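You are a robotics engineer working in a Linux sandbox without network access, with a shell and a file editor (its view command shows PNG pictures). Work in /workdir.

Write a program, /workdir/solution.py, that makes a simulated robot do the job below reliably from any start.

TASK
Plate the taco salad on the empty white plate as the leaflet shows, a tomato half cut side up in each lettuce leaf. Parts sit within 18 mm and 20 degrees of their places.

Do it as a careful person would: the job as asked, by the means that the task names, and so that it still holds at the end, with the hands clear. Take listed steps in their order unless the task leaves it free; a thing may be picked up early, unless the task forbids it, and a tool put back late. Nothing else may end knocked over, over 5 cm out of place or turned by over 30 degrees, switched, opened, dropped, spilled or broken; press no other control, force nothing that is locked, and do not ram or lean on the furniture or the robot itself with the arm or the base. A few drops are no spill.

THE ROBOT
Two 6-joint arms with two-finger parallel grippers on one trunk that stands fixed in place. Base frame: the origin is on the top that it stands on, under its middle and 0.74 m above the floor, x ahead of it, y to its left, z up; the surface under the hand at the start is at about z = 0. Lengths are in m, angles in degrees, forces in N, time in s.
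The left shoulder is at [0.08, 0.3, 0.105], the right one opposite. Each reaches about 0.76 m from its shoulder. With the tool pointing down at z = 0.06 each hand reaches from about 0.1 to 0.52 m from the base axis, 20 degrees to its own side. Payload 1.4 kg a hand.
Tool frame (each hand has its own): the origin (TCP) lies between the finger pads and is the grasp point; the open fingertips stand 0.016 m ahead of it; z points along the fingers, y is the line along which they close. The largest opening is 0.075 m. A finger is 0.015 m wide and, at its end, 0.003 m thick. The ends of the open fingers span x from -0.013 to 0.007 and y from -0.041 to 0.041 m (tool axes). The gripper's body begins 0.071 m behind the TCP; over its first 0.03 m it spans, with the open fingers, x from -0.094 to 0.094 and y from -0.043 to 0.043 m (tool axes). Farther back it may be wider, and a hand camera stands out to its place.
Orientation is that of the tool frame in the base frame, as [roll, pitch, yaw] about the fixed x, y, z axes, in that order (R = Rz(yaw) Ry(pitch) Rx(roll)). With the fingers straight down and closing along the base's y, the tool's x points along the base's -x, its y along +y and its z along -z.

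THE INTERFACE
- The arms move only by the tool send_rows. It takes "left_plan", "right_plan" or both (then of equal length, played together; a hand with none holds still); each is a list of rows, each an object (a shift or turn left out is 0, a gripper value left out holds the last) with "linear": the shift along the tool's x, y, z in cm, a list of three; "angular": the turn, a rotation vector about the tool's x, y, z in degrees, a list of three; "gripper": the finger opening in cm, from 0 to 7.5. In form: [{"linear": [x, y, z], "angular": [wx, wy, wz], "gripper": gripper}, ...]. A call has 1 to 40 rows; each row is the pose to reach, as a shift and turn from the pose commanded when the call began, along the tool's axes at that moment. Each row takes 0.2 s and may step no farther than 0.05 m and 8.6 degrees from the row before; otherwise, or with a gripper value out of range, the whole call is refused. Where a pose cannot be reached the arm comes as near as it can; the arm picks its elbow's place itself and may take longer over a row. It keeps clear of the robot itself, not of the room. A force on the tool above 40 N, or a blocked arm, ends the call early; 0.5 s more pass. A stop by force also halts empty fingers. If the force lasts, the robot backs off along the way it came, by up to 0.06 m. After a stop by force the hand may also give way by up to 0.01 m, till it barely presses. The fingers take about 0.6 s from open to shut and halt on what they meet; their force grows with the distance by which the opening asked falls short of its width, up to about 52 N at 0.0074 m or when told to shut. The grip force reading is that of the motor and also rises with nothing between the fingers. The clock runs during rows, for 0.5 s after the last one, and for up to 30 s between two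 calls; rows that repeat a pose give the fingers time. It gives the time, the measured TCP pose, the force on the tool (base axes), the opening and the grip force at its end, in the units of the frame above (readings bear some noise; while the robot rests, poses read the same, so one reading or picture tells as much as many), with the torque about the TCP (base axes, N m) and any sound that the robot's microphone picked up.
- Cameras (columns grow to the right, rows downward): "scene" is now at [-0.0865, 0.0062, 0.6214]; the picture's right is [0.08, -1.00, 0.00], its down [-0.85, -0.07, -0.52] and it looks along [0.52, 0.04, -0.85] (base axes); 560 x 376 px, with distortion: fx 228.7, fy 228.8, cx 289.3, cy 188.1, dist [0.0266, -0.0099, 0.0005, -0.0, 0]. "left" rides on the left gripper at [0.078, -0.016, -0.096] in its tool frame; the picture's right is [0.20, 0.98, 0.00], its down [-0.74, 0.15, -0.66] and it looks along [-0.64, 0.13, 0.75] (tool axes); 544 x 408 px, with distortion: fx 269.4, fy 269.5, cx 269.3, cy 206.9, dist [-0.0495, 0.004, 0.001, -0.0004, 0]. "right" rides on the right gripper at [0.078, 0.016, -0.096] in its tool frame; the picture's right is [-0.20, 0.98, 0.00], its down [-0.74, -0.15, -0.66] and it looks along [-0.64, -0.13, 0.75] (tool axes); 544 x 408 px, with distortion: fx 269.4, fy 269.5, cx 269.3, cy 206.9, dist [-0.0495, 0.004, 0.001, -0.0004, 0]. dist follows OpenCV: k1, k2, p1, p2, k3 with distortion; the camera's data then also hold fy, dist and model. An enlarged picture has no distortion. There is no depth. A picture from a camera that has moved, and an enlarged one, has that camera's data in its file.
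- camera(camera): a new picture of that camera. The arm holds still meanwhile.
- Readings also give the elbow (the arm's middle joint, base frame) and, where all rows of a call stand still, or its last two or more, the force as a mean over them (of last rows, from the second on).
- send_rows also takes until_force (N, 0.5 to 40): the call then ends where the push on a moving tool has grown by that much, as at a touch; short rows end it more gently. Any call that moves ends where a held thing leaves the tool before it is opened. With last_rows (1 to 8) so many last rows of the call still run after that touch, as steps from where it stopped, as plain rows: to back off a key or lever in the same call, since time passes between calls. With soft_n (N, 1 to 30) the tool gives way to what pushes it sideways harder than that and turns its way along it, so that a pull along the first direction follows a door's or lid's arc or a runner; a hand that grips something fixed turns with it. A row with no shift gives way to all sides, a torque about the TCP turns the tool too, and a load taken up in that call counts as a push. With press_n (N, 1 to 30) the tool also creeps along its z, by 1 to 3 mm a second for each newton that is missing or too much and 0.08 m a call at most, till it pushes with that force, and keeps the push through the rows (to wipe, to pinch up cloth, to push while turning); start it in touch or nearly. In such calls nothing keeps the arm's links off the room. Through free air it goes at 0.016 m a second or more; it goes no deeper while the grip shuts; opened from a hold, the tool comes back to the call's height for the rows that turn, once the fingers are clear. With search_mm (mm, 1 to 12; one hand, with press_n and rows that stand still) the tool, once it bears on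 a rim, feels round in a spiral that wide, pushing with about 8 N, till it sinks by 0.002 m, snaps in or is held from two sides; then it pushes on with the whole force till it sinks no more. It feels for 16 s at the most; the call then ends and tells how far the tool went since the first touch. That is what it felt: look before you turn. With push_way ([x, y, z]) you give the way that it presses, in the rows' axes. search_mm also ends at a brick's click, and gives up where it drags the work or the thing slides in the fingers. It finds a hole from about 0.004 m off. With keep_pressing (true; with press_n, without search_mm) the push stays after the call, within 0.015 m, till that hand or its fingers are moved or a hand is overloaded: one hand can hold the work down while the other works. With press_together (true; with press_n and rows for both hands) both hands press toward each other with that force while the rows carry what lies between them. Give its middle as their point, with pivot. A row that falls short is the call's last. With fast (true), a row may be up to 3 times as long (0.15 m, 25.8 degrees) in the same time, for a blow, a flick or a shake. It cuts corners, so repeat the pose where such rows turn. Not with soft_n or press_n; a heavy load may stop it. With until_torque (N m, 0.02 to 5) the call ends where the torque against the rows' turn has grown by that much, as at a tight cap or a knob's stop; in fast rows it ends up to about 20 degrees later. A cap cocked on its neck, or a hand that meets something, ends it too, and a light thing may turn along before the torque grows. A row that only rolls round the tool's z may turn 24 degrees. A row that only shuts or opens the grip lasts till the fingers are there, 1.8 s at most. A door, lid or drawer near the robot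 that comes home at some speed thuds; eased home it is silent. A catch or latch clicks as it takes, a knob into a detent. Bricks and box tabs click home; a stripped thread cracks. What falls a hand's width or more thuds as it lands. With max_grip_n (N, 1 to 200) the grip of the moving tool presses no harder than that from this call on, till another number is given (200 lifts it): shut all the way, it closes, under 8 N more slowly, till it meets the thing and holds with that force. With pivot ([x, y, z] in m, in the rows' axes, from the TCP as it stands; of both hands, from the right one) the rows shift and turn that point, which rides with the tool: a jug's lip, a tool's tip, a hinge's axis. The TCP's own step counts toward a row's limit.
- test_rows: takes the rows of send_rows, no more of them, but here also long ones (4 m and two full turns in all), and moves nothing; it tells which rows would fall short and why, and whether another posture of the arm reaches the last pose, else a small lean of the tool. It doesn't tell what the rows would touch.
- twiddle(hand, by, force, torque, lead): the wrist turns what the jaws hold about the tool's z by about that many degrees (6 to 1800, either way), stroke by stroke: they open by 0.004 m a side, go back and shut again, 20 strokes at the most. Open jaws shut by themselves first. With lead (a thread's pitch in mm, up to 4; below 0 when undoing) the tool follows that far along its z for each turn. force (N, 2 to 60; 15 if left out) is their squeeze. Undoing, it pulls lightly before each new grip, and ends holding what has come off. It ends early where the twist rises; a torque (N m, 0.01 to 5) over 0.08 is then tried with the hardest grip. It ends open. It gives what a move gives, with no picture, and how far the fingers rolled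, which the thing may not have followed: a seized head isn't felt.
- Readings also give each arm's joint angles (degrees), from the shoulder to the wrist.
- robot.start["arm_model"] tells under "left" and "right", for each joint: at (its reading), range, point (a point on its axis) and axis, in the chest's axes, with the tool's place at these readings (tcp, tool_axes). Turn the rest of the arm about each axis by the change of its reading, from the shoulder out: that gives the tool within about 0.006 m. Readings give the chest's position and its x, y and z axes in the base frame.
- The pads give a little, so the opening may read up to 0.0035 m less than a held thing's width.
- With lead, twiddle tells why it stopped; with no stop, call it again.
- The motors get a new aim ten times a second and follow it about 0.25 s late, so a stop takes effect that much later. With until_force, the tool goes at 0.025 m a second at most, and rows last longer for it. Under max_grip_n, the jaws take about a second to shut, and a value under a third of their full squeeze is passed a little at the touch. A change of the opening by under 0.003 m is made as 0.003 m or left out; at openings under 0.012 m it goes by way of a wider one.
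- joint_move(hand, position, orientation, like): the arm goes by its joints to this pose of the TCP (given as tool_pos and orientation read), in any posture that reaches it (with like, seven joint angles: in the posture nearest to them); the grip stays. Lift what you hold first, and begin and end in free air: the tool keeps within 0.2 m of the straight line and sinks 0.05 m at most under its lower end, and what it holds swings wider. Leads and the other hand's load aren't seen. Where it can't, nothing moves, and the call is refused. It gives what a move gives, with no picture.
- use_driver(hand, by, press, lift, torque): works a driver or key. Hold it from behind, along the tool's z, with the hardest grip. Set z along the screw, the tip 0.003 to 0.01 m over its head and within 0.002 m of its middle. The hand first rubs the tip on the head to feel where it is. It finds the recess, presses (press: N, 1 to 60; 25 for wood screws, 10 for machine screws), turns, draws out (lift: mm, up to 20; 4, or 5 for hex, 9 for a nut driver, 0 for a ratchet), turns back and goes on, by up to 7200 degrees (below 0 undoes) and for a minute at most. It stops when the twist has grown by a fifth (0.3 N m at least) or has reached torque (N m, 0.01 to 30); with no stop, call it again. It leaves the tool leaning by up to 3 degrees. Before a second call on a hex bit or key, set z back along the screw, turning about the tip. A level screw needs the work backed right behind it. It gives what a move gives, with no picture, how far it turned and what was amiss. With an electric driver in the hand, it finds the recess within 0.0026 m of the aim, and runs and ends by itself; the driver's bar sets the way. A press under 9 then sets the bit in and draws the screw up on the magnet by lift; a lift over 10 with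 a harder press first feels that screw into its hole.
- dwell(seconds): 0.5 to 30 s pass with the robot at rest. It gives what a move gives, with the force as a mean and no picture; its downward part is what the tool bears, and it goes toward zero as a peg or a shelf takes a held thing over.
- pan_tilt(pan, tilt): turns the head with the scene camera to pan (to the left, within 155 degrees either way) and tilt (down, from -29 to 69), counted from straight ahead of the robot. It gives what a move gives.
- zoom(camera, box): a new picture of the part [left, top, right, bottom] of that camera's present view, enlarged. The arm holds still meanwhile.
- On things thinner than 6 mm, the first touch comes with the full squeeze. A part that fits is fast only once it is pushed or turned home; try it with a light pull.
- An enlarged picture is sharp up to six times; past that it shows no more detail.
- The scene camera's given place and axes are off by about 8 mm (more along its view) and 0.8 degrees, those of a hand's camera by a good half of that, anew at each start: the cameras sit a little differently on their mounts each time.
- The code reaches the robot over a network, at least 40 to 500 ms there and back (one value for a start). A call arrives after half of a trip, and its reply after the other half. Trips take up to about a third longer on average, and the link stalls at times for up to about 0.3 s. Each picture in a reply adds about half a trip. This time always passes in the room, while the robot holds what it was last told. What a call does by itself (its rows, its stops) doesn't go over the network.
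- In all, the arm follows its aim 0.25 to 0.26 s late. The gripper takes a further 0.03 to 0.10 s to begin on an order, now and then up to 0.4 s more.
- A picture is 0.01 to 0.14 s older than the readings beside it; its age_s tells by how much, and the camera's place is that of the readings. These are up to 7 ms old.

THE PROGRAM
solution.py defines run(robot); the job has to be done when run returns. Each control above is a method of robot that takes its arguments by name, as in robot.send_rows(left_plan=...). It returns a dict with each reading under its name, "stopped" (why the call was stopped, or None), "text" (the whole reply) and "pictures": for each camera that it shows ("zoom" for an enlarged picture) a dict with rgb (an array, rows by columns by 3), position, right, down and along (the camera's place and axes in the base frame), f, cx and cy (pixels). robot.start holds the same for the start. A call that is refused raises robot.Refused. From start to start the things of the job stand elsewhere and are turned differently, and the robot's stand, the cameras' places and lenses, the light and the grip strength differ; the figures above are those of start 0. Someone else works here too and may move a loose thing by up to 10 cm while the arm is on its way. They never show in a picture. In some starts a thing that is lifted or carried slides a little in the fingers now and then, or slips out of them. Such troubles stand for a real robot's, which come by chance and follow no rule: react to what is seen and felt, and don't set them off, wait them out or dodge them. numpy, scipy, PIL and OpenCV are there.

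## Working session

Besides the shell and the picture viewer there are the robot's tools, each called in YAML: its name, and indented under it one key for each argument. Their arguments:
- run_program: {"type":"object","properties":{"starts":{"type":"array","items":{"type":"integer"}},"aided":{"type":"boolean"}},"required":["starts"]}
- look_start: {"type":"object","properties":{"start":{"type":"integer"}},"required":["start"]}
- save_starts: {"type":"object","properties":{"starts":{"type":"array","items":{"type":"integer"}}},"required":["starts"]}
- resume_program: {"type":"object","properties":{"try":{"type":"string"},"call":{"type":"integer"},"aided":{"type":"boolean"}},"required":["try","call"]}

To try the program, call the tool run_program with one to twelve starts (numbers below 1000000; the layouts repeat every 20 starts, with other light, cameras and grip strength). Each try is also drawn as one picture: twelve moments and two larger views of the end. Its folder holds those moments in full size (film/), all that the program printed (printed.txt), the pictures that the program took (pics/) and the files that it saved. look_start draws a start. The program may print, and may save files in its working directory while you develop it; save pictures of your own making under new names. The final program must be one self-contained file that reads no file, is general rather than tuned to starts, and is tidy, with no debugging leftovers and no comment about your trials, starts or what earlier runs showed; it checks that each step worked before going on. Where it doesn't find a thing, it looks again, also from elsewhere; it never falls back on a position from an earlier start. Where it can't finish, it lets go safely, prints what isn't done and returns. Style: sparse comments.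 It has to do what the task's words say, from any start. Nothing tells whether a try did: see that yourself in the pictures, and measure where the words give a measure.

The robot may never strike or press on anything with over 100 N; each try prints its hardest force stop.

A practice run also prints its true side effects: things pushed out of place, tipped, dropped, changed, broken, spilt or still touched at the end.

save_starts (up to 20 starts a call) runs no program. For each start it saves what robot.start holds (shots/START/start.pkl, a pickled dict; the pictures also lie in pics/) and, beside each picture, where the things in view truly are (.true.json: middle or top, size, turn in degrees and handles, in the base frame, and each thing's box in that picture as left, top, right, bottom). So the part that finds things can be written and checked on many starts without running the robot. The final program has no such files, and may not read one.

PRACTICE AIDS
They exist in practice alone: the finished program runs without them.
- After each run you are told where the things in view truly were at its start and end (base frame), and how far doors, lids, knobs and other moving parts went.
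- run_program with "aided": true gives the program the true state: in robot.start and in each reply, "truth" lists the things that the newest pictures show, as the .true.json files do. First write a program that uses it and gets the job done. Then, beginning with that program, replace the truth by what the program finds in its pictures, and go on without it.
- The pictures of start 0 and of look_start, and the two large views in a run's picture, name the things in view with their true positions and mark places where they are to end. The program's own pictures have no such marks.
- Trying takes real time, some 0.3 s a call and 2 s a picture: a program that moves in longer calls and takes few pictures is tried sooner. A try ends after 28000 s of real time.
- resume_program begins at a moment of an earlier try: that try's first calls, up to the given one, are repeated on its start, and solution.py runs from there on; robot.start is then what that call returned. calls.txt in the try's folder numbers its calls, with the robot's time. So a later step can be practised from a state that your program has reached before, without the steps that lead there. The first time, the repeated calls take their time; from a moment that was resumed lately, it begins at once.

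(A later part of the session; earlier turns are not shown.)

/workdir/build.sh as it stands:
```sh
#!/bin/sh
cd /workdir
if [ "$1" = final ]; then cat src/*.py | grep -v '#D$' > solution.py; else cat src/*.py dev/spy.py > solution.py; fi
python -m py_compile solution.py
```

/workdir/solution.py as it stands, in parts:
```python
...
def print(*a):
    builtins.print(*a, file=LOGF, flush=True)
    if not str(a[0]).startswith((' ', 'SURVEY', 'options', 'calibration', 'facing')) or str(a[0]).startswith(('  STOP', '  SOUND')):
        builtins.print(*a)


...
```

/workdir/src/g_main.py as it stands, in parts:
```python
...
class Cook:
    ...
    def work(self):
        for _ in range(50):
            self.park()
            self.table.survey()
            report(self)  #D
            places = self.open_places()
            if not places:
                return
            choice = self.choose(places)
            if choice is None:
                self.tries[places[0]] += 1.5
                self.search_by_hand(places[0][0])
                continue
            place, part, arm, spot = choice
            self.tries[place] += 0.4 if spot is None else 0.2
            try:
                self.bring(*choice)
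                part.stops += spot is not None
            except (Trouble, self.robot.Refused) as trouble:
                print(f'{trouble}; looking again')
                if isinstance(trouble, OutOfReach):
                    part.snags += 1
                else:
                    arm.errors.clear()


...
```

```bash
cd /workdir/runs; for b in 079 080 081 082 083 084 085 086 087 088 089 090 091 092 093 097; do for d in ${b}_*; do [ -f $d/printed.txt ] && grep -h "looking again\|Giving\|Not done" $d/printed.txt | sed "s/; looking again//; s/^/$d: /"; done; done | sed 's/_start/ /' | sort | uniq -c | awk '{printf "%s; ", $0}' | sed 's/  */ /g' | fold -w 220; echo; ls -d 08[0-9]_* 09[0-9]_* | wc -l
```

```text
 1 079 69: the fingers missed the tomato; 1 079 71: no grasp on the leaf is in reach; 6 079 71: no grasp on the tomato is in reach; 1 079 71: the fingers missed the leaf; 6 079 74: no grasp on the tomato is in reach; 2 0
79 74: the fingers missed the tomato; 1 079 77: the fingers missed the tomato; 1 079 82: the fingers missed the leaf; 1 079 94: no grasp on the tomato is in reach; 1 079 94: the fingers missed the tomato; 1 079 94: the t
omato is not where it was; 1 080 71: no grasp on the tomato is in reach; 5 080 80: no grasp on the tomato is in reach; 1 080 80: the fingers missed the leaf; 1 080 82: Giving up: the left arm is blocked; 1 080 82: Not do
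ne: lime at -115 degrees; 3 080 82: no grasp on the lime is in reach; 1 080 82: the lime did not come down; 1 080 85: the leaf is not where it was; 1 080 87: Not done: tomato at 0 degrees, tomato at 68 degrees; 33 080 87
: no grasp on the tomato is in reach; 1 080 87: the fingers missed the tomato; 10 080 91: no grasp on the tomato is in reach; 1 080 91: the fingers missed the lime; 1 080 91: the lime did not come down; 1 080 97: Not don
e: leaf at 68 degrees, tomato at 68 degrees; 16 080 97: no grasp on the leaf is in reach; 1 080 97: the fingers missed the lime; 1 081 62: the bowl slipped; 1 081 62: the fingers missed the bowl; 1 081 71: the leaf is no
t where it was; 1 081 79: the fingers missed the bowl; 1 081 82: the salsa slipped; 1 081 97: Not done: sour cream at -156 degrees; 1 081 97: the fingers missed the salsa; 1 081 97: the sour cream slipped; 1 082 101: the
 fingers missed the tomato; 7 082 101: the left arm finds no way with the leaf; 1 082 103: the sour cream slipped; 2 082 108: the arm was stopped with the sour cream; 1 082 114: the left arm finds no way with the tomato;
 1 082 116: the salsa slipped; 1 083 101: Not done: leaf at 68 degrees; 1 084 120: Not done: lime at -115 degrees; 1 084 120: the lime slipped; 1 084 120: the salsa is not where it was; 2 084 120: the salsa slipped; 1 08
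4 120: the sour cream slipped; 1 084 122: Not done: lime at -115 degrees; 1 084 122: the lime slipped; 1 084 122: the salsa slipped; 1 084 122: the sour cream slipped; 1 084 123: Not done: sour cream at -156 degrees, sal
sa at 156 degrees; 1 084 123: the fingers missed the salsa; 2 084 123: the left arm finds no way with the bowl; 15 084 123: the left arm finds no way with the salsa; 1 084 123: the lime slipped; 1 084 123: the salsa slip
ped; 1 084 123: the sour cream slipped; 1 084 125: the lime slipped; 1 084 125: the salsa slipped; 1 084 125: the sour cream slipped; 1 085 123: Not done: sour cream at -156 degrees, salsa at 156 degrees; 3 085 123: the 
fingers missed the leaf; 1 085 123: the leaf is not where it was; 1 085 123: the leaf slipped; 1 085 123: the left arm finds no way with the bowl; 3 085 123: the left arm finds no way with the leaf; 1 085 123: the salsa 
slipped; 1 085 123: the sour cream slipped; 1 085 123: the tomato slipped; 1 085 127: Not done: tomato at -68 degrees, sour cream at -156 degrees, lime at 115 degrees; 1 085 127: the leaf slipped; 5 085 127: the lime did
 not come down; 1 085 127: the salsa slipped; 1 085 127: the sour cream slipped; 5 085 127: the tomato does not show clearly; 2 085 127: the tomato slipped; 1 085 128: Not done: salsa at 156 degrees; 1 085 128: the finge
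rs missed the leaf; 1 085 128: the leaf slipped; 6 085 128: the lime did not come down; 1 085 128: the lime is not where it was; 2 085 128: the salsa is not where it was; 1 085 128: the salsa slipped; 1 085 128: the sour
 cream slipped; 1 085 128: the tomato slipped; 1 085 129: Not done: sour cream at -156 degrees, salsa at 156 degrees; 2 085 129: the fingers missed the sour cream; 1 085 129: the leaf slipped; 7 085 129: the left arm fin
ds no way with the salsa; 1 085 129: the left arm finds no way with the sour cream; 1 085 129: the salsa slipped; 2 085 129: the sour cream is not where it was; 2 085 129: the sour cream slipped; 1 085 129: the tomato sl
ipped; 1 086 130: Not done: leaf at 68 degrees, tomato at 68 degrees; 1 086 130: the bowl slipped; 7 086 130: the fingers missed the leaf; 1 086 130: the fingers missed the tomato; 1 086 130: the leaf slipped; 1 086 130:
 the salsa slipped; 1 086 131: the bowl slipped; 1 086 131: the leaf slipped; 1 086 131: the salsa slipped; 1 086 132: the bowl slipped; 1 086 132: the leaf slipped; 1 086 132: the salsa slipped; 1 086 133: Not done: bow
l, tomato at -68 degrees; 1 086 133: the bowl slipped; 1 086 133: the fingers missed the leaf; 2 086 133: the leaf slipped; 7 086 133: the plate is not where it was; 1 086 133: the salsa slipped; 1 092 133: the bowl slip
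ped; 1 092 133: the lime is not where it was; 1 092 226: the bowl slipped; 1 092 227: the bowl slipped; 1 092 227: the fingers missed the bowl; 4 092 288: the arm was stopped with the sour cream; 1 092 288: the bowl slip
ped; 1 093 308: Not done: sour cream at -156 degrees; 1 093 308: the sour cream is not where it was; 1 093 314: the fingers missed the tomato; 1 093 314: the left arm finds no way with the tomato; 1 097 324: the salsa is
 not where it was; 1 097 330: the leaf is not where it was; 2 097 332: the fingers missed the bowl; 1 097 334: Giving up: the right arm is blocked; 1 097 334: Not done: tomato at 68 degrees, sour cream at -156 degrees, s
alsa at 156 degrees, lime at 115 degrees, lime at -115 degrees; 1 097 334: the fingers missed the bowl; 2 097 334: the fingers missed the tomato; 2 097 334: the left arm finds no way with the tomato; 1 097 334: the right
 arm finds no way with the tomato; 1 097 336: the sour cream slipped; 
83
```

```bash
cd /workdir; ./build.sh final; awk 'length>120' solution.py; wc -l solution.py; grep -n -E "#D|log\(|keep_view|truth|Spy|atexit|open\(|pickle" solution.py; python -m pyflakes solution.py 2>&1 | head; python - <<'EOF'
import ast,builtins,re,collections
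src=open('/workdir/solution.py').read()
tree=ast.parse(src)
names=collections.Counter(re.findall(r'[A-Za-z_]\w*',src))
defs=[n.name for n in ast.walk(tree) if isinstance(n,(ast.FunctionDef,ast.ClassDef))]+[t.id for n in tree.body if isinstance(n,ast.Assign) for t in n.targets if isinstance(t,ast.Name)]
print('unused',[d for d in defs if names[d]<2 and not d.startswith('__')])
attrs_set={n.attr for n in ast.walk(tree) if isinstance(n,ast.Attribute) and isinstance(n.ctx,ast.Store)}
attrs_get={n.attr for n in ast.walk(tree) if isinstance(n,ast.Attribute) and isinstance(n.ctx,ast.Load)}
print('set never read',attrs_set-attrs_get)
for f in ast.walk(tree):
    if isinstance(f,ast.FunctionDef):
        st={n.id for n in ast.walk(f) if isinstance(n,ast.Name) and isinstance(n.ctx,ast.Store)}|{a.arg for a in f.args.args}
        ld={n.id for n in ast.walk(f) if isinstance(n,ast.Name) and isinstance(n.ctx,ast.Load)}
        if st-ld-{'_','self'}: print(f.name,st-ld-{'_','self'})
allst={n.id for n in ast.walk(tree) if isinstance(n,ast.Name) and isinstance(n.ctx,ast.Store)}|{a.arg for n in ast.walk(tree) if isinstance(n,ast.arguments) for a in n.args+n.kwonlyargs+[x for x in (n.vararg,n.kwarg) if x]}|set(defs)|set(dir(builtins))|{'np','cv2','copy','contextlib','least_squares','Rotation','trouble'}
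print('undefined',{n.id for n in ast.walk(tree) if isinstance(n,ast.Name)}-allst)
EOF
grep -n "#" solution.py; cp solution.py dev/final_107.py; cp -r src dev/src_107
```

```text
1847 solution.py
649:        red, green, blue = cv2.split(np.log(blurred(view.rgb, 0.0004 * self.scale) + 4))
814:    blue = np.log(cv2.GaussianBlur(view.rgb[..., 2].astype(np.float32), (0, 0), 0.8) + 5)
python3.13: No module named pyflakes
unused ['run']
set never read set()
undefined set()
15:# ---------------------------------------------------------------- geometry
157:# -------------------------------------------------------------- kinematics
218:# -------------------------------------------------------------------- arms
495:# ------------------------------------------------------------------ shapes
550:# ------------------------------------------------------------------ vision
603:    # From close by, red is taken to reach nearly up to the browns round it: a cut face seen aslant looks orange.
710:            # Very dark green may as well be the part's shadow.
750:# ------------------------------------------------ plate, leaflet, calibration
909:# --------------------------------------------------------------- the table
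917:# A part that has slipped from the fingers may lie this high, on top of another, and tip more than usual.
1169:# ---------------------------------------------------------------- planning
1171:# The leaflet's steps: each part with its bearing from the plate's middle, counted from the far side.
1183:# The grip force, in N, for the parts that are firm enough to shut on.
1185:# How far a part may lean when it is set down, in degrees.
1405:# ----------------------------------------------------------------- the job
1711:        # Inside a leaf the fingers open higher up, where they don't push against its ends.
```

run_program:
  starts: [340,342,345,347,351,353,354,357,359,361,368,372]
  aided: false

```text
start 340: the program ran to its end; ended at 1827 s after 1070 calls; force stops 0; side effects: none; picture: runs/107_start340/film.png
truly, at the start (base frame, m): serving plate middle [0.356, -0.005, 0.012], turned -93.0 degrees; filled tortilla bowl middle [0.444, 0.346, 0.034], turned -146.0 degrees; salsa pot middle [0.308, 0.285, 0.022], turned 76.0 degrees; sour cream pot middle [0.167, 0.245, 0.015], turned -65.0 degrees; lettuce leaf middle [0.235, -0.225, 0.018], turned 86.0 degrees; vine tomato half middle [0.488, -0.391, 0.011], turned 99.0 degrees; lettuce leaf middle [0.3, -0.225, 0.018], turned -93.0 degrees; vine tomato half middle [0.413, -0.346, 0.015], turned 135.0 degrees; lettuce leaf middle [0.433, -0.24, 0.018], turned -96.0 degrees; lime wedge middle [0.311, -0.355, 0.019], turned -90.0 degrees; lime wedge middle [0.256, -0.355, 0.019], turned -84.0 degrees; prep board middle [0.352, 0.29, 0.004], turned -96.0 degrees; prep board middle [0.35, -0.295, 0.004], turned -90.0 degrees; checked tea towel middle [0.367, 0.535, 0.024],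 its own corners [[0.404, 0.484, 0.001], [0.246, 0.552, 0.001], [0.293, 0.468, 0.001], [0.553, 0.599, 0.001]], 17% lying open; plating leaflet middle [0.625, 0.0, 0.133], turned -90.0 degrees
truly, at the end (base frame, m): serving plate middle [0.356, -0.005, 0.012], turned -93.0 degrees; filled tortilla bowl middle [0.358, -0.006, 0.033], turned -93.0 degrees; salsa pot middle [0.273, 0.036, 0.021], turned 36.0 degrees; sour cream pot middle [0.27, -0.041, 0.021], turned 107.0 degrees; lettuce leaf middle [0.396, 0.079, 0.017], turned 154.0 degrees; vine tomato half middle [0.398, 0.08, 0.017], turned -180.0 degrees; lettuce leaf middle [0.456, -0.02, 0.017], turned -107.0 degrees; vine tomato half middle [0.393, -0.095, 0.017], turned 170.0 degrees; lettuce leaf middle [0.391, -0.096, 0.017], turned -167.0 degrees; vine tomato half middle [0.453, -0.019, 0.017], turned -179.0 degrees; lime wedge middle [0.32, 0.081, 0.018], turned 24.0 degrees; lime wedge middle [0.304, -0.082, 0.018], turned 149.0 degrees; checked tea towel middle [0.367, 0.535, 0.024], its own corners [[0.404, 0.484, 0.001], [0.246, 0.552, 0.001], [0.293, 0.468, 0.001], [0.553, 0.599, 0.001]], 17% lying open
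the fingers missed the leaf; looking again
the fingers missed the tomato; looking again
the lime is not where it was; looking again
the lime is not where it was; looking again
the lime slipped; looking again
the lime is not where it was; looking again
the lime is not where it was; looking again
the lime is not where it was; looking again
the lime is not where it was; looking again
the lime is not where it was; looking again
the lime is not where it was; looking again
the lime is not where it was; looking again
the fingers missed the lime; looking again
the lime is not where it was; looking again
the lime is not where it was; looking again
the lime is not where it was; looking again
the lime is not where it was; looking again
The taco salad is plated.

start 342: the program ran to its end; ended at 711 s after 462 calls; force stops 0; side effects: none; picture: runs/107_start342/film.png
truly, at the start (base frame, m): serving plate middle [0.322, 0.01, 0.012], turned -89.0 degrees; filled tortilla bowl middle [0.476, 0.364, 0.034], turned 172.0 degrees; salsa pot middle [0.255, 0.32, 0.022], turned 162.0 degrees; sour cream pot middle [0.263, 0.237, 0.022], turned -111.0 degrees; lettuce leaf middle [0.267, -0.24, 0.018], turned -86.0 degrees; vine tomato half middle [0.459, -0.42, 0.01], turned -119.0 degrees; lettuce leaf middle [0.35, -0.24, 0.018], turned -91.0 degrees; vine tomato half middle [0.405, -0.375, 0.015], turned -90.0 degrees; lettuce leaf middle [0.455, -0.235, 0.018], turned 31.0 degrees; vine tomato half middle [0.467, -0.338, 0.015], turned 28.0 degrees; lime wedge middle [0.173, -0.238, 0.012], turned 116.0 degrees; lime wedge middle [0.256, -0.355, 0.019], turned -84.0 degrees; prep board middle [0.377, 0.291, 0.004], turned -87.0 degrees;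 prep board middle [0.35, -0.295, 0.004], turned -90.0 degrees; checked tea towel middle [0.367, 0.535, 0.024], its own corners [[0.404, 0.484, 0.001], [0.246, 0.552, 0.001], [0.293, 0.468, 0.001], [0.553, 0.599, 0.001]], 17% lying open; plating leaflet middle [0.628, 0.004, 0.133], turned -90.0 degrees
truly, at the end (base frame, m): serving plate middle [0.322, 0.01, 0.012], turned -89.0 degrees; filled tortilla bowl middle [0.321, 0.01, 0.033], turned -90.0 degrees; salsa pot middle [0.238, 0.046, 0.021], turned -22.0 degrees; sour cream pot middle [0.238, -0.026, 0.021], turned 106.0 degrees; lettuce leaf middle [0.358, 0.098, 0.017], turned -22.0 degrees; vine tomato half middle [0.361, 0.1, 0.017], turned 80.0 degrees; lettuce leaf middle [0.355, -0.075, 0.017], turned -162.0 degrees; vine tomato half middle [0.417, 0.011, 0.017], turned 17.0 degrees; lettuce leaf middle [0.415, 0.012, 0.017], turned 91.0 degrees; vine tomato half middle [0.355, -0.075, 0.017], turned 76.0 degrees; lime wedge middle [0.281, -0.071, 0.018], turned 155.0 degrees; lime wedge middle [0.288, 0.094, 0.018], turned 24.0 degrees; checked tea towel middle [0.367, 0.535, 0.024], its own corners [[0.404, 0.484, 0.001], [0.246, 0.552, 0.001], [0.293, 0.468, 0.001], [0.553, 0.599, 0.001]], 17% lying open
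The taco salad is plated.

start 345: the program ran to its end; ended at 704 s after 401 calls; force stops 0; side effects: none; picture: runs/107_start345/film.png
truly, at the start (base frame, m): serving plate middle [0.303, 0.099, 0.012], turned 173.0 degrees; filled tortilla bowl middle [0.444, 0.371, 0.034], turned -4.0 degrees; salsa pot middle [0.318, 0.32, 0.022], turned 16.0 degrees; sour cream pot middle [0.21, 0.354, 0.02], turned 154.0 degrees; lettuce leaf middle [0.256, -0.145, 0.018], turned -169.0 degrees; vine tomato half middle [0.461, -0.257, 0.015], turned 78.0 degrees; lettuce leaf middle [0.347, -0.252, 0.018], turned -4.0 degrees; vine tomato half middle [0.337, -0.32, 0.01], turned -75.0 degrees; lettuce leaf middle [0.475, -0.195, 0.018], turned 172.0 degrees; vine tomato half middle [0.457, -0.318, 0.011], turned 35.0 degrees; lime wedge middle [0.171, -0.126, 0.012], turned 72.0 degrees; lime wedge middle [0.256, -0.255, 0.019], turned -84.0 degrees; prep board middle [0.35, 0.375, 0.004], turned -90.0 degrees; prep board middle [0.35, -0.195, 0.004], turned -90.0 degrees; plating leaflet middle [0.626, 0.088, 0.133], turned -88.0 degrees; checked tea towel middle [0.367, 0.635, 0.024], its own corners [[0.404, 0.584, 0.001], [0.246, 0.652, 0.001], [0.293, 0.568, 0.001], [0.553, 0.699, 0.001]], 17% lying open
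truly, at the end (base frame, m): serving plate middle [0.303, 0.099, 0.012], turned 173.0 degrees; filled tortilla bowl middle [0.302, 0.103, 0.033], turned -94.0 degrees; salsa pot middle [0.221, 0.14, 0.021], turned -156.0 degrees; sour cream pot middle [0.218, 0.065, 0.021], turned 50.0 degrees; lettuce leaf middle [0.335, 0.013, 0.017], turned 17.0 degrees; vine tomato half middle [0.335, 0.013, 0.017], turned 5.0 degrees; lettuce leaf middle [0.345, 0.181, 0.017], turned -18.0 degrees; vine tomato half middle [0.396, 0.096, 0.017], turned 24.0 degrees; lettuce leaf middle [0.395, 0.097, 0.017], turned -93.0 degrees; vine tomato half middle [0.35, 0.18, 0.017], turned -159.0 degrees; lime wedge middle [0.258, 0.017, 0.018], turned 151.0 degrees; lime wedge middle [0.274, 0.187, 0.018], turned 20.0 degrees; checked tea towel middle [0.367, 0.635, 0.024], its own corners [[0.404, 0.584, 0.001], [0.246, 0.652, 0.001], [0.293, 0.568, 0.001], [0.553, 0.699, 0.001]], 17% lying open; prep board middle [0.35, 0.375, 0.004], turned -90.0 degrees
The taco salad is plated.

start 347: the program ran to its end; ended at 778 s after 478 calls; force stops 0; side effects: none; picture: runs/107_start347/film.png
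truly, at the start (base frame, m): serving plate middle [0.341, 0.055, 0.012], turned -85.0 degrees; filled tortilla bowl middle [0.444, 0.404, 0.034], turned 55.0 degrees; salsa pot middle [0.171, 0.352, 0.015], turned -179.0 degrees; sour cream pot middle [0.246, 0.298, 0.022], turned 31.0 degrees; lettuce leaf middle [0.201, -0.167, 0.014], turned 138.0 degrees; vine tomato half middle [0.488, -0.364, 0.008], turned 77.0 degrees; lettuce leaf middle [0.312, -0.183, 0.018], turned 140.0 degrees; vine tomato half middle [0.378, -0.326, 0.015], turned 93.0 degrees; lettuce leaf middle [0.474, -0.245, 0.018], turned -156.0 degrees; vine tomato half middle [0.367, -0.273, 0.015], turned -90.0 degrees; lime wedge middle [0.313, -0.303, 0.019], turned -90.0 degrees; lime wedge middle [0.258, -0.303, 0.019], turned -84.0 degrees; prep board middle [0.36, 0.329, 0.004], turned -91.0 degrees; prep board middle [0.351, -0.243, 0.004], turned -90.0 degrees; checked tea towel middle [0.367, 0.585, 0.024], its own corners [[0.404, 0.534, 0.001], [0.246, 0.602, 0.001], [0.293, 0.518, 0.001], [0.553, 0.649, 0.001]], 17% lying open; plating leaflet middle [0.627, 0.04, 0.133], turned -93.0 degrees
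truly, at the end (base frame, m): serving plate middle [0.341, 0.055, 0.012], turned -85.0 degrees; filled tortilla bowl middle [0.34, 0.057, 0.033], turned -88.0 degrees; salsa pot middle [0.257, 0.088, 0.021], turned 23.0 degrees; sour cream pot middle [0.258, 0.014, 0.021], turned 172.0 degrees; lettuce leaf middle [0.439, 0.06, 0.017], turned 91.0 degrees; vine tomato half middle [0.376, 0.144, 0.017], turned 146.0 degrees; lettuce leaf middle [0.383, -0.032, 0.017], turned 23.0 degrees; vine tomato half middle [0.444, 0.061, 0.019], turned -140.0 degrees; lettuce leaf middle [0.374, 0.143, 0.017], turned -21.0 degrees; vine tomato half middle [0.381, -0.034, 0.017], turned -74.0 degrees; lime wedge middle [0.304, 0.138, 0.018], turned 29.0 degrees; lime wedge middle [0.305, -0.029, 0.018], turned 157.0 degrees; checked tea towel middle [0.367, 0.585, 0.024], its own corners [[0.404, 0.534, 0.001], [0.246, 0.602, 0.001], [0.293, 0.518, 0.001], [0.553, 0.649, 0.001]], 17% lying open
truly, parts that move: light switch rocker turns from -7 (shut) to 7 (open) degrees: 7 at the start, 7 to 7 on the way, 7 at the end
the tomato slipped; looking again
The taco salad is plated.

start 351: the program ran to its end; ended at 675 s after 395 calls; force stops 0; side effects: none; picture: runs/107_start351/film.png
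truly, at the start (base frame, m): serving plate middle [0.297, 0.003, 0.012], turned 91.0 degrees; filled tortilla bowl middle [0.344, 0.375, 0.034], turned -28.0 degrees; salsa pot middle [0.199, 0.296, 0.015], turned 155.0 degrees; sour cream pot middle [0.26, 0.244, 0.022], turned 76.0 degrees; lettuce leaf middle [0.164, -0.198, 0.011], turned -23.0 degrees; vine tomato half middle [0.386, -0.374, 0.015], turned 148.0 degrees; lettuce leaf middle [0.265, -0.237, 0.018], turned -85.0 degrees; vine tomato half middle [0.487, -0.26, 0.011], turned -80.0 degrees; lettuce leaf middle [0.471, -0.4, 0.018], turned 81.0 degrees; vine tomato half middle [0.403, -0.258, 0.015], turned -93.0 degrees; lime wedge middle [0.311, -0.355, 0.019], turned -90.0 degrees; lime wedge middle [0.256, -0.355, 0.019], turned -84.0 degrees; prep board middle [0.355, 0.28, 0.004], turned -99.0 degrees; prep board middle [0.35, -0.295, 0.004], turned -90.0 degrees; checked tea towel middle [0.367, 0.535, 0.024], its own corners [[0.404, 0.484, 0.001], [0.246, 0.552, 0.001], [0.293, 0.468, 0.001], [0.553, 0.599, 0.001]], 17% lying open; plating leaflet middle [0.622, 0.005, 0.133], turned -90.0 degrees
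truly, at the end (base frame, m): serving plate middle [0.297, 0.003, 0.012], turned 91.0 degrees; filled tortilla bowl middle [0.296, 0.003, 0.033], turned -91.0 degrees; salsa pot middle [0.212, 0.039, 0.021], turned -57.0 degrees; sour cream pot middle [0.212, -0.035, 0.021], turned -101.0 degrees; lettuce leaf middle [0.335, 0.093, 0.017], turned -22.0 degrees; vine tomato half middle [0.391, 0.002, 0.017], turned -89.0 degrees; lettuce leaf middle [0.329, -0.086, 0.017], turned -161.0 degrees; vine tomato half middle [0.335, 0.09, 0.017], turned -33.0 degrees; lettuce leaf middle [0.39, 0.0, 0.017], turned -90.0 degrees; vine tomato half middle [0.329, -0.089, 0.017], turned -64.0 degrees; lime wedge middle [0.257, -0.077, 0.018], turned 151.0 degrees; lime wedge middle [0.262, 0.087, 0.018], turned 22.0 degrees; checked tea towel middle [0.367, 0.535, 0.024], its own corners [[0.404, 0.484, 0.001], [0.246, 0.552, 0.001], [0.293, 0.468, 0.001], [0.553, 0.599, 0.001]], 17% lying open
The taco salad is plated.

start 353: the program ran to its end; ended at 861 s after 554 calls; force stops 0; side effects: none; picture: runs/107_start353/film.png
truly, at the start (base frame, m): serving plate middle [0.286, 0.154, 0.012], turned -92.0 degrees; filled tortilla bowl middle [0.443, 0.448, 0.033], turned -85.0 degrees; salsa pot middle [0.198, 0.358, 0.022], turned 83.0 degrees; sour cream pot middle [0.262, 0.369, 0.022], turned -84.0 degrees; lettuce leaf middle [0.174, -0.079, 0.018], turned 151.0 degrees; vine tomato half middle [0.414, -0.194, 0.015], turned 105.0 degrees; lettuce leaf middle [0.3, -0.09, 0.018], turned -91.0 degrees; vine tomato half middle [0.404, -0.252, 0.015], turned 6.0 degrees; lettuce leaf middle [0.33, -0.266, 0.016], turned 106.0 degrees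; vine tomato half middle [0.315, -0.175, 0.015], turned -90.0 degrees; lime wedge middle [0.261, -0.205, 0.019], turned -90.0 degrees; lime wedge middle [0.206, -0.205, 0.019], turned -84.0 degrees; prep board middle [0.305, 0.418, 0.004], turned -90.0 degrees; prep board middle [0.3, -0.145, 0.004], turned -90.0 degrees; plating leaflet middle [0.565, 0.116, 0.133], turned -93.0 degrees; checked tea towel middle [0.317, 0.685, 0.024], its own corners [[0.354, 0.634, 0.001], [0.196, 0.702, 0.001], [0.243, 0.618, 0.001], [0.503, 0.749, 0.001]], 17% lying open
truly, at the end (base frame, m): serving plate middle [0.286, 0.154, 0.012], turned -92.0 degrees; filled tortilla bowl middle [0.294, 0.151, 0.033], turned -91.0 degrees; salsa pot middle [0.202, 0.191, 0.021], turned 82.0 degrees; sour cream pot middle [0.2, 0.117, 0.021], turned 142.0 degrees; lettuce leaf middle [0.322, 0.241, 0.017], turned 157.0 degrees; vine tomato half middle [0.386, 0.156, 0.017], turned 160.0 degrees; lettuce leaf middle [0.321, 0.065, 0.017], turned -160.0 degrees; vine tomato half middle [0.322, 0.242, 0.017], turned -157.0 degrees; lettuce leaf middle [0.385, 0.152, 0.017], turned 94.0 degrees; vine tomato half middle [0.32, 0.062, 0.017], turned 7.0 degrees; lime wedge middle [0.246, 0.072, 0.018], turned 155.0 degrees; lime wedge middle [0.246, 0.238, 0.018], turned 26.0 degrees; checked tea towel middle [0.317, 0.685, 0.024], its own corners [[0.354, 0.634, 0.001], [0.196, 0.702, 0.001], [0.243, 0.618, 0.001], [0.503, 0.749, 0.001]], 17% lying open; prep board middle [0.305, 0.418, 0.004], turned -90.0 degrees
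the right arm finds no way with the leaf; looking again
The taco salad is plated.

start 354: the program ran to its end; ended at 825 s after 521 calls; force stops 0; side effects: none; picture: runs/107_start354/film.png
truly, at the start (base frame, m): serving plate middle [0.39, 0.113, 0.012], turned -138.0 degrees; filled tortilla bowl middle [0.66, 0.354, 0.034], turned -158.0 degrees; salsa pot middle [0.406, 0.377, 0.015], turned 48.0 degrees; sour cream pot middle [0.537, 0.289, 0.022], turned -126.0 degrees; lettuce leaf middle [0.169, 0.037, 0.018], turned 164.0 degrees; vine tomato half middle [0.044, -0.144, 0.01], turned -50.0 degrees; lettuce leaf middle [0.194, -0.087, 0.018], turned 135.0 degrees; vine tomato half middle [0.201, -0.277, 0.01], turned -179.0 degrees; lettuce leaf middle [0.296, -0.136, 0.018], turned -23.0 degrees; vine tomato half middle [0.17, -0.134, 0.015], turned -135.0 degrees; lime wedge middle [0.11, -0.117, 0.019], turned -135.0 degrees; lime wedge middle [0.072, -0.078, 0.019], turned -129.0 degrees; prep board middle [0.606, 0.291, 0.004], turned -142.0 degrees; prep board middle [0.18, -0.103, 0.004], turned -135.0 degrees; plating leaflet middle [0.584, -0.093, 0.133], turned -135.0 degrees; checked tea towel middle [0.78, 0.472, 0.024], its own corners [[0.769, 0.411, 0.001], [0.706, 0.57, 0.001], [0.679, 0.478, 0.001], [0.956, 0.386, 0.001]], 17% lying open
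truly, at the end (base frame, m): serving plate middle [0.366, 0.168, 0.012], turned -137.0 degrees; filled tortilla bowl middle [0.366, 0.163, 0.033], turned -136.0 degrees; salsa pot middle [0.333, 0.253, 0.021], turned 124.0 degrees; sour cream pot middle [0.28, 0.198, 0.021], turned -176.0 degrees; lettuce leaf middle [0.455, 0.205, 0.017], turned 114.0 degrees; vine tomato half middle [0.436, 0.099, 0.017], turned -44.0 degrees; lettuce leaf middle [0.437, 0.101, 0.017], turned -134.0 degrees; vine tomato half middle [0.457, 0.207, 0.017], turned 116.0 degrees; lettuce leaf middle [0.329, 0.082, 0.017], turned -20.0 degrees; vine tomato half middle [0.328, 0.084, 0.017], turned 155.0 degrees; lime wedge middle [0.396, 0.256, 0.018], turned -19.0 degrees; lime wedge middle [0.282, 0.136, 0.018], turned 110.0 degrees
the left arm finds no way with the tomato; looking again
The taco salad is plated.

start 357: the program ran to its end; ended at 760 s after 491 calls; force stops 0; side effects: none; picture: runs/107_start357/film.png
truly, at the start (base frame, m): serving plate middle [0.351, 0.103, 0.012], turned -89.0 degrees; filled tortilla bowl middle [0.416, 0.478, 0.033], turned -74.0 degrees; salsa pot middle [0.166, 0.307, 0.015], turned 120.0 degrees; sour cream pot middle [0.246, 0.312, 0.022], turned 126.0 degrees; lettuce leaf middle [0.244, -0.091, 0.018], turned 4.0 degrees; vine tomato half middle [0.357, -0.294, 0.015], turned 80.0 degrees; lettuce leaf middle [0.35, -0.14, 0.018], turned -91.0 degrees; vine tomato half middle [0.476, -0.266, 0.015], turned -135.0 degrees; lettuce leaf middle [0.447, -0.14, 0.018], turned 175.0 degrees; vine tomato half middle [0.417, -0.268, 0.015], turned -71.0 degrees; lime wedge middle [0.311, -0.255,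 0.019], turned -90.0 degrees; lime wedge middle [0.256, -0.255, 0.019], turned -84.0 degrees; prep board middle [0.35, 0.375, 0.004], turned -90.0 degrees; prep board middle [0.35, -0.195, 0.004], turned -90.0 degrees; plating leaflet middle [0.614, 0.097, 0.133], turned -90.0 degrees; checked tea towel middle [0.367, 0.635, 0.024], its own corners [[0.404, 0.584, 0.001], [0.246, 0.652, 0.001], [0.293, 0.568, 0.001], [0.553, 0.699, 0.001]], 17% lying open
truly, at the end (base frame, m): serving plate middle [0.351, 0.103, 0.012], turned -89.0 degrees; filled tortilla bowl middle [0.349, 0.102, 0.033], turned -90.0 degrees; salsa pot middle [0.267, 0.138, 0.021], turned -89.0 degrees; sour cream pot middle [0.268, 0.064, 0.021], turned -108.0 degrees; lettuce leaf middle [0.444, 0.101, 0.017], turned -91.0 degrees; vine tomato half middle [0.388, 0.19, 0.017], turned -11.0 degrees; lettuce leaf middle [0.381, 0.014, 0.017], turned -161.0 degrees; vine tomato half middle [0.445, 0.103, 0.017], turned -48.0 degrees; lettuce leaf middle [0.386, 0.189, 0.017], turned -23.0 degrees; vine tomato half middle [0.381, 0.015, 0.017], turned -44.0 degrees; lime wedge middle [0.309, 0.019, 0.018], turned 155.0 degrees; lime wedge middle [0.313, 0.188, 0.018], turned 24.0 degrees; checked tea towel middle [0.367, 0.635, 0.024], its own corners [[0.404, 0.584, 0.001], [0.246, 0.652, 0.001], [0.293, 0.568, 0.001], [0.553, 0.699, 0.001]], 17% lying open; prep board middle [0.35, 0.375, 0.004], turned -90.0 degrees
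The taco salad is plated.

start 359: the program ran to its end; ended at 785 s after 551 calls; force stops 0; side effects: none; picture: runs/107_start359/film.png
truly, at the start (base frame, m): serving plate middle [0.272, 0.004, 0.012], turned -88.0 degrees; filled tortilla bowl middle [0.371, 0.349, 0.034], turned 101.0 degrees; salsa pot middle [0.246, 0.296, 0.022], turned 62.0 degrees; sour cream pot middle [0.236, 0.214, 0.022], turned -49.0 degrees; lettuce leaf middle [0.2, -0.284, 0.018], turned 23.0 degrees; vine tomato half middle [0.375, -0.334, 0.015], turned 5.0 degrees; lettuce leaf middle [0.302, -0.243, 0.018], turned -91.0 degrees; vine tomato half middle [0.4, -0.387, 0.015], turned 173.0 degrees; lettuce leaf middle [0.385, -0.244, 0.018], turned -96.0 degrees; vine tomato half middle [0.312, -0.397, 0.015], turned -84.0 degrees; lime wedge middle [0.263, -0.358, 0.019], turned -90.0 degrees; lime wedge middle [0.208, -0.358, 0.019], turned -84.0 degrees; prep board middle [0.296, 0.282, 0.004], turned -93.0 degrees; prep board middle [0.302, -0.298, 0.004], turned -90.0 degrees; checked tea towel middle [0.317, 0.535, 0.024], its own corners [[0.354, 0.484, 0.001], [0.196, 0.552, 0.001], [0.243, 0.468, 0.001], [0.503, 0.599, 0.001]], 17% lying open; plating leaflet middle [0.548, -0.007, 0.133], turned -89.0 degrees
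truly, at the end (base frame, m): serving plate middle [0.272, 0.004, 0.012], turned -88.0 degrees; filled tortilla bowl middle [0.272, 0.004, 0.033], turned -90.0 degrees; salsa pot middle [0.187, 0.04, 0.021], turned -50.0 degrees; sour cream pot middle [0.188, -0.033, 0.021], turned 170.0 degrees; lettuce leaf middle [0.312, 0.091, 0.017], turned 157.0 degrees; vine tomato half middle [0.307, -0.085, 0.017], turned 25.0 degrees; lettuce leaf middle [0.306, -0.082, 0.017], turned -160.0 degrees; vine tomato half middle [0.367, 0.004, 0.017], turned -74.0 degrees; lettuce leaf middle [0.366, 0.005, 0.017], turned -92.0 degrees; vine tomato half middle [0.312, 0.095, 0.018], turned -38.0 degrees; lime wedge middle [0.233, 0.09, 0.018], turned 23.0 degrees; lime wedge middle [0.15, -0.13, 0.012], turned -40.0 degrees; checked tea towel middle [0.317, 0.535, 0.024], its own corners [[0.354, 0.484, 0.001], [0.196, 0.552, 0.001], [0.243, 0.468, 0.001], [0.503, 0.599, 0.001]], 17% lying open; prep board middle [0.296, 0.282, 0.004], turned -93.0 degrees
the salsa slipped; looking again
the left arm finds no way with the lime; looking again
the left arm finds no way with the lime; looking again
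the left arm finds no way with the lime; looking again
the left arm finds no way with the lime; looking again
the left arm finds no way with the lime; looking again
the left arm finds no way with the lime; looking again
the left arm finds no way with the lime; looking again
the left arm finds no way with the lime; looking again
the left arm finds no way with the lime; looking again
the left arm finds no way with the lime; looking again
the left arm finds no way with the lime; looking again
the left arm finds no way with the lime; looking again
the left arm finds no way with the lime; looking again
the left arm finds no way with the lime; looking again
the left arm finds no way with the lime; looking again
the left arm finds no way with the lime; looking again
the left arm finds no way with the lime; looking again
the left arm finds no way with the lime; looking again
Not done: lime at -115 degrees

start 361: the program ran to its end; ended at 872 s after 528 calls; force stops 0; side effects: none; picture: runs/107_start361/film.png
truly, at the start (base frame, m): serving plate middle [0.36, 0.0, 0.012], turned -90.0 degrees; filled tortilla bowl middle [0.417, 0.368, 0.034], turned -163.0 degrees; salsa pot middle [0.209, 0.302, 0.02], turned -145.0 degrees; sour cream pot middle [0.304, 0.259, 0.022], turned 75.0 degrees; lettuce leaf middle [0.2, -0.22, 0.014], turned -49.0 degrees; vine tomato half middle [0.459, -0.405, 0.015], turned 155.0 degrees; lettuce leaf middle [0.35, -0.24, 0.018], turned -91.0 degrees; vine tomato half middle [0.398, -0.381, 0.015], turned -166.0 degrees; lettuce leaf middle [0.487, -0.32, 0.015], turned -81.0 degrees; vine tomato half middle [0.365, -0.325, 0.015], turned -90.0 degrees; lime wedge middle [0.311, -0.355, 0.019],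 turned -90.0 degrees; lime wedge middle [0.256, -0.355, 0.019], turned -84.0 degrees; prep board middle [0.349, 0.278, 0.004], turned -88.0 degrees; prep board middle [0.35, -0.295, 0.004], turned -90.0 degrees; checked tea towel middle [0.367, 0.535, 0.024], its own corners [[0.404, 0.484, 0.001], [0.246, 0.552, 0.001], [0.293, 0.468, 0.001], [0.553, 0.599, 0.001]], 17% lying open; plating leaflet middle [0.629, -0.004, 0.133], turned -92.0 degrees
truly, at the end (base frame, m): serving plate middle [0.36, 0.0, 0.012], turned -90.0 degrees; filled tortilla bowl middle [0.362, -0.004, 0.033], turned -88.0 degrees; salsa pot middle [0.275, 0.033, 0.021], turned 7.0 degrees; sour cream pot middle [0.28, -0.039, 0.021], turned -44.0 degrees; lettuce leaf middle [0.394, 0.088, 0.017], turned -23.0 degrees; vine tomato half middle [0.397, 0.088, 0.017], turned -143.0 degrees; lettuce leaf middle [0.398, -0.09, 0.017], turned -159.0 degrees; vine tomato half middle [0.457, -0.002, 0.017], turned -160.0 degrees; lettuce leaf middle [0.454, 0.0, 0.017], turned -91.0 degrees; vine tomato half middle [0.397, -0.091, 0.017], turned 162.0 degrees; lime wedge middle [0.327, 0.081, 0.018], turned 24.0 degrees; lime wedge middle [0.322, -0.085, 0.018], turned 154.0 degrees; checked tea towel middle [0.367, 0.535, 0.024], its own corners [[0.404, 0.484, 0.001], [0.246, 0.552, 0.001], [0.293, 0.468, 0.001], [0.553, 0.599, 0.001]], 17% lying open
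the left arm finds no way with the leaf; looking again
the left arm finds no way with the leaf; looking again
the left arm finds no way with the leaf; looking again
the lime slipped; looking again
The taco salad is plated.

start 368: the program ran to its end; ended at 791 s after 478 calls; force stops 0; side effects: none; picture: runs/107_start368/film.png
truly, at the start (base frame, m): serving plate middle [0.36, 0.1, 0.012], turned -90.0 degrees; filled tortilla bowl middle [0.436, 0.359, 0.034], turned 9.0 degrees; salsa pot middle [0.325, 0.321, 0.022], turned 89.0 degrees; lettuce leaf middle [0.267, -0.14, 0.018], turned -86.0 degrees; vine tomato half middle [0.257, -0.319, 0.01], turned -175.0 degrees; lettuce leaf middle [0.35, -0.14, 0.018], turned -91.0 degrees; vine tomato half middle [0.309, -0.32, 0.01], turned 62.0 degrees; lettuce leaf middle [0.474, -0.115, 0.018], turned 109.0 degrees; vine tomato half middle [0.471, -0.266, 0.015], turned -54.0 degrees; lime wedge middle [0.311, -0.255, 0.019], turned -90.0 degrees; lime wedge middle [0.256, -0.255, 0.019], turned -84.0 degrees; prep board middle [0.366, 0.401, 0.004], turned -80.0 degrees; prep board middle [0.35, -0.195, 0.004], turned -90.0 degrees; plating leaflet middle [0.628, 0.086, 0.133], turned -89.0 degrees; checked tea towel middle [0.367, 0.635, 0.024], its own corners [[0.404, 0.584, 0.001], [0.246, 0.652, 0.001], [0.293, 0.568, 0.001], [0.553, 0.699, 0.001]], 17% lying open
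truly, at the end (base frame, m): serving plate middle [0.36, 0.1, 0.012], turned -90.0 degrees; filled tortilla bowl middle [0.358, 0.103, 0.033], turned -90.0 degrees; salsa pot middle [0.274, 0.139, 0.021], turned 59.0 degrees; sour cream pot middle [0.278, 0.062, 0.021], turned 19.0 degrees; lettuce leaf middle [0.459, 0.097, 0.017], turned -80.0 degrees; vine tomato half middle [0.397, 0.19, 0.017], turned 123.0 degrees; lettuce leaf middle [0.396, 0.188, 0.017], turned -24.0 degrees; vine tomato half middle [0.46, 0.099, 0.017], turned -162.0 degrees; lettuce leaf middle [0.393, 0.013, 0.017], turned -160.0 degrees; vine tomato half middle [0.394, 0.013, 0.017], turned -13.0 degrees; lime wedge middle [0.322, 0.02, 0.018], turned 155.0 degrees; lime wedge middle [0.323, 0.184, 0.018], turned 23.0 degrees; checked tea towel middle [0.367, 0.635, 0.024], its own corners [[0.404, 0.584, 0.001], [0.246, 0.652, 0.001], [0.293, 0.568, 0.001], [0.553, 0.699, 0.001]], 17% lying open
The taco salad is plated.

start 372: the program ran to its end; ended at 804 s after 424 calls; force stops 0; side effects: none; picture: runs/107_start372/film.png
truly, at the start (base frame, m): serving plate middle [0.344, 0.01, 0.012], turned -92.0 degrees; filled tortilla bowl middle [0.493, 0.336, 0.033], turned 88.0 degrees; salsa pot middle [0.311, 0.32, 0.022], turned -52.0 degrees; sour cream pot middle [0.302, 0.226, 0.022], turned 43.0 degrees; lettuce leaf middle [0.24, -0.22, 0.018], turned 163.0 degrees; vine tomato half middle [0.476, -0.385, 0.015], turned 121.0 degrees; lettuce leaf middle [0.35, -0.24, 0.018], turned -91.0 degrees; vine tomato half middle [0.405, -0.42, 0.01], turned 15.0 degrees; lettuce leaf middle [0.46, -0.207, 0.018], turned 126.0 degrees; vine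 tomato half middle [0.336, -0.417, 0.011], turned 8.0 degrees; lime wedge middle [0.311, -0.355, 0.019], turned -90.0 degrees; lime wedge middle [0.256, -0.355, 0.019], turned -84.0 degrees; prep board middle [0.354, 0.281, 0.004], turned -92.0 degrees; prep board middle [0.35, -0.295, 0.004], turned -90.0 degrees; checked tea towel middle [0.367, 0.535, 0.024], its own corners [[0.404, 0.484, 0.001], [0.246, 0.552, 0.001], [0.293, 0.468, 0.001], [0.553, 0.599, 0.001]], 17% lying open; plating leaflet middle [0.625, 0.0, 0.133], turned -90.0 degrees
truly, at the end (base frame, m): serving plate middle [0.344, 0.01, 0.012], turned -92.0 degrees; filled tortilla bowl middle [0.343, 0.008, 0.033], turned -89.0 degrees; salsa pot middle [0.259, 0.043, 0.021], turned 127.0 degrees; sour cream pot middle [0.258, -0.029, 0.021], turned -118.0 degrees; lettuce leaf middle [0.377, 0.1, 0.017], turned 160.0 degrees; vine tomato half middle [0.38, -0.078, 0.017], turned -8.0 degrees; lettuce leaf middle [0.438, 0.017, 0.017], turned -84.0 degrees; vine tomato half middle [0.441, 0.017, 0.017], turned 106.0 degrees; lettuce leaf middle [0.38, -0.077, 0.017], turned 22.0 degrees; vine tomato half middle [0.381, 0.098, 0.017], turned 174.0 degrees; lime wedge middle [0.308, 0.093, 0.018], turned 26.0 degrees; lime wedge middle [0.306, -0.075, 0.018], turned 160.0 degrees; checked tea towel middle [0.367, 0.535, 0.024], its own corners [[0.404, 0.484, 0.001], [0.246, 0.552, 0.001], [0.293, 0.468, 0.001], [0.553, 0.599, 0.001]], 17% lying open
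The taco salad is plated.
```

```bash
cd /workdir/dev; cat judge.py; python judge.py <<'EOF'
340 0|356 -5|358 -6 -93|273 36|270 -41|396 79 154 456 -20 -107 391 -96 -167|398 80 393 -95 453 -19|320 81 24 304 -82 149
342 0|322 10|321 10 -90|238 46|238 -26|358 98 -22 355 -75 -162 415 12 91|361 100 417 11 355 -75|281 -71 155 288 94 24
345 0|303 99|302 103 -94|221 140|218 65|335 13 17 345 181 -18 395 97 -93|335 13 396 96 350 180|258 17 151 274 187 20
347 0|341 55|340 57 -88|257 88|258 14|439 60 91 383 -32 23 374 143 -21|376 144 444 61 381 -34|304 138 29 305 -29 157
351 0|297 3|296 3 -91|212 39|212 -35|335 93 -22 329 -86 -161 390 0 -90|391 2 335 90 329 -89|257 -77 151 262 87 22
353 0|286 154|294 151 -91|202 191|200 117|322 241 157 321 65 -160 385 152 94|386 156 322 242 320 62|246 72 155 246 238 26
354 -45|366 168|366 163 -136|333 253|280 198|455 205 114 437 101 -134 329 82 -20|436 99 457 207 328 84|396 256 -19 282 136 110
357 0|351 103|349 102 -90|267 138|268 64|444 101 -91 381 14 -161 386 189 -23|388 190 445 103 381 15|309 19 155 313 188 24
359 0|272 4|272 4 -90|187 40|188 -33|312 91 157 306 -82 -160 366 5 -92|307 -85 367 4 312 95|233 90 23 150 -130 -40
361 0|360 0|362 -4 -88|275 33|280 -39|394 88 -23 398 -90 -159 454 0 -91|397 88 457 -2 397 -91|327 81 24 322 -85 154
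368 0|360 100|358 103 -90|274 139|278 62|459 97 -80 396 188 -24 393 13 -160|397 190 460 99 394 13|322 20 155 323 184 23
372 0|344 10|343 8 -89|259 43|258 -29|377 100 160 438 17 -84 380 -77 22|380 -78 441 17 381 98|308 93 26 306 -75 160
EOF
cmp ../solution.py final_107.py && echo same
```

```text
"""lines: start facing | plate x y | bowl x y yaw | salsa x y | sour x y | 3x leaf x y yaw | 3x tomato x y | 2x lime x y yaw (mm, deg)"""
import sys,numpy as np
for line in sys.stdin:
    if not line.strip(): continue
    g=[np.array(p.split(),float) for p in line.split('|')]
    (s,f),pl=g[0],g[1]; worst=[0,0]
    def chk(p,bear,r,face=None,per=360):
        a=np.radians(f+bear); d=np.hypot(*(p[:2]-pl-r*np.array([np.cos(a),np.sin(a)])))
        return d,(0 if face is None else abs((p[2]-(f+bear+face)+per/2)%per-per/2))
    res=[chk(g[2],0,0,-90),chk(g[3],156,91),chk(g[4],-156,91)]
    res+=[min(chk(p,b,91,90,180) for p in g[5].reshape(3,3)) for b in(0,68,-68)]
    res+=[min(chk(p,b,91) for p in g[6].reshape(3,2)) for b in(0,68,-68)]
    res+=[min(chk(p,b,91,-90) for p in g[7].reshape(2,3)) for b in(115,-115)]
    res=np.array(res); print(int(s),'worst mm %.0f deg %.0f'%tuple(res.max(0)),'OK' if (res.max(0)<(18,20)).all() else 'FAIL')
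340 worst mm 17 deg 17 OK
342 worst mm 7 deg 4 OK
345 worst mm 13 deg 5 OK
347 worst mm 13 deg 4 OK
351 worst mm 8 deg 4 OK
353 worst mm 9 deg 4 OK
354 worst mm 8 deg 3 OK
357 worst mm 6 deg 3 OK
359 worst mm 98 deg 165 FAIL
361 worst mm 7 deg 2 OK
368 worst mm 9 deg 10 OK
372 worst mm 9 deg 6 OK
same
```

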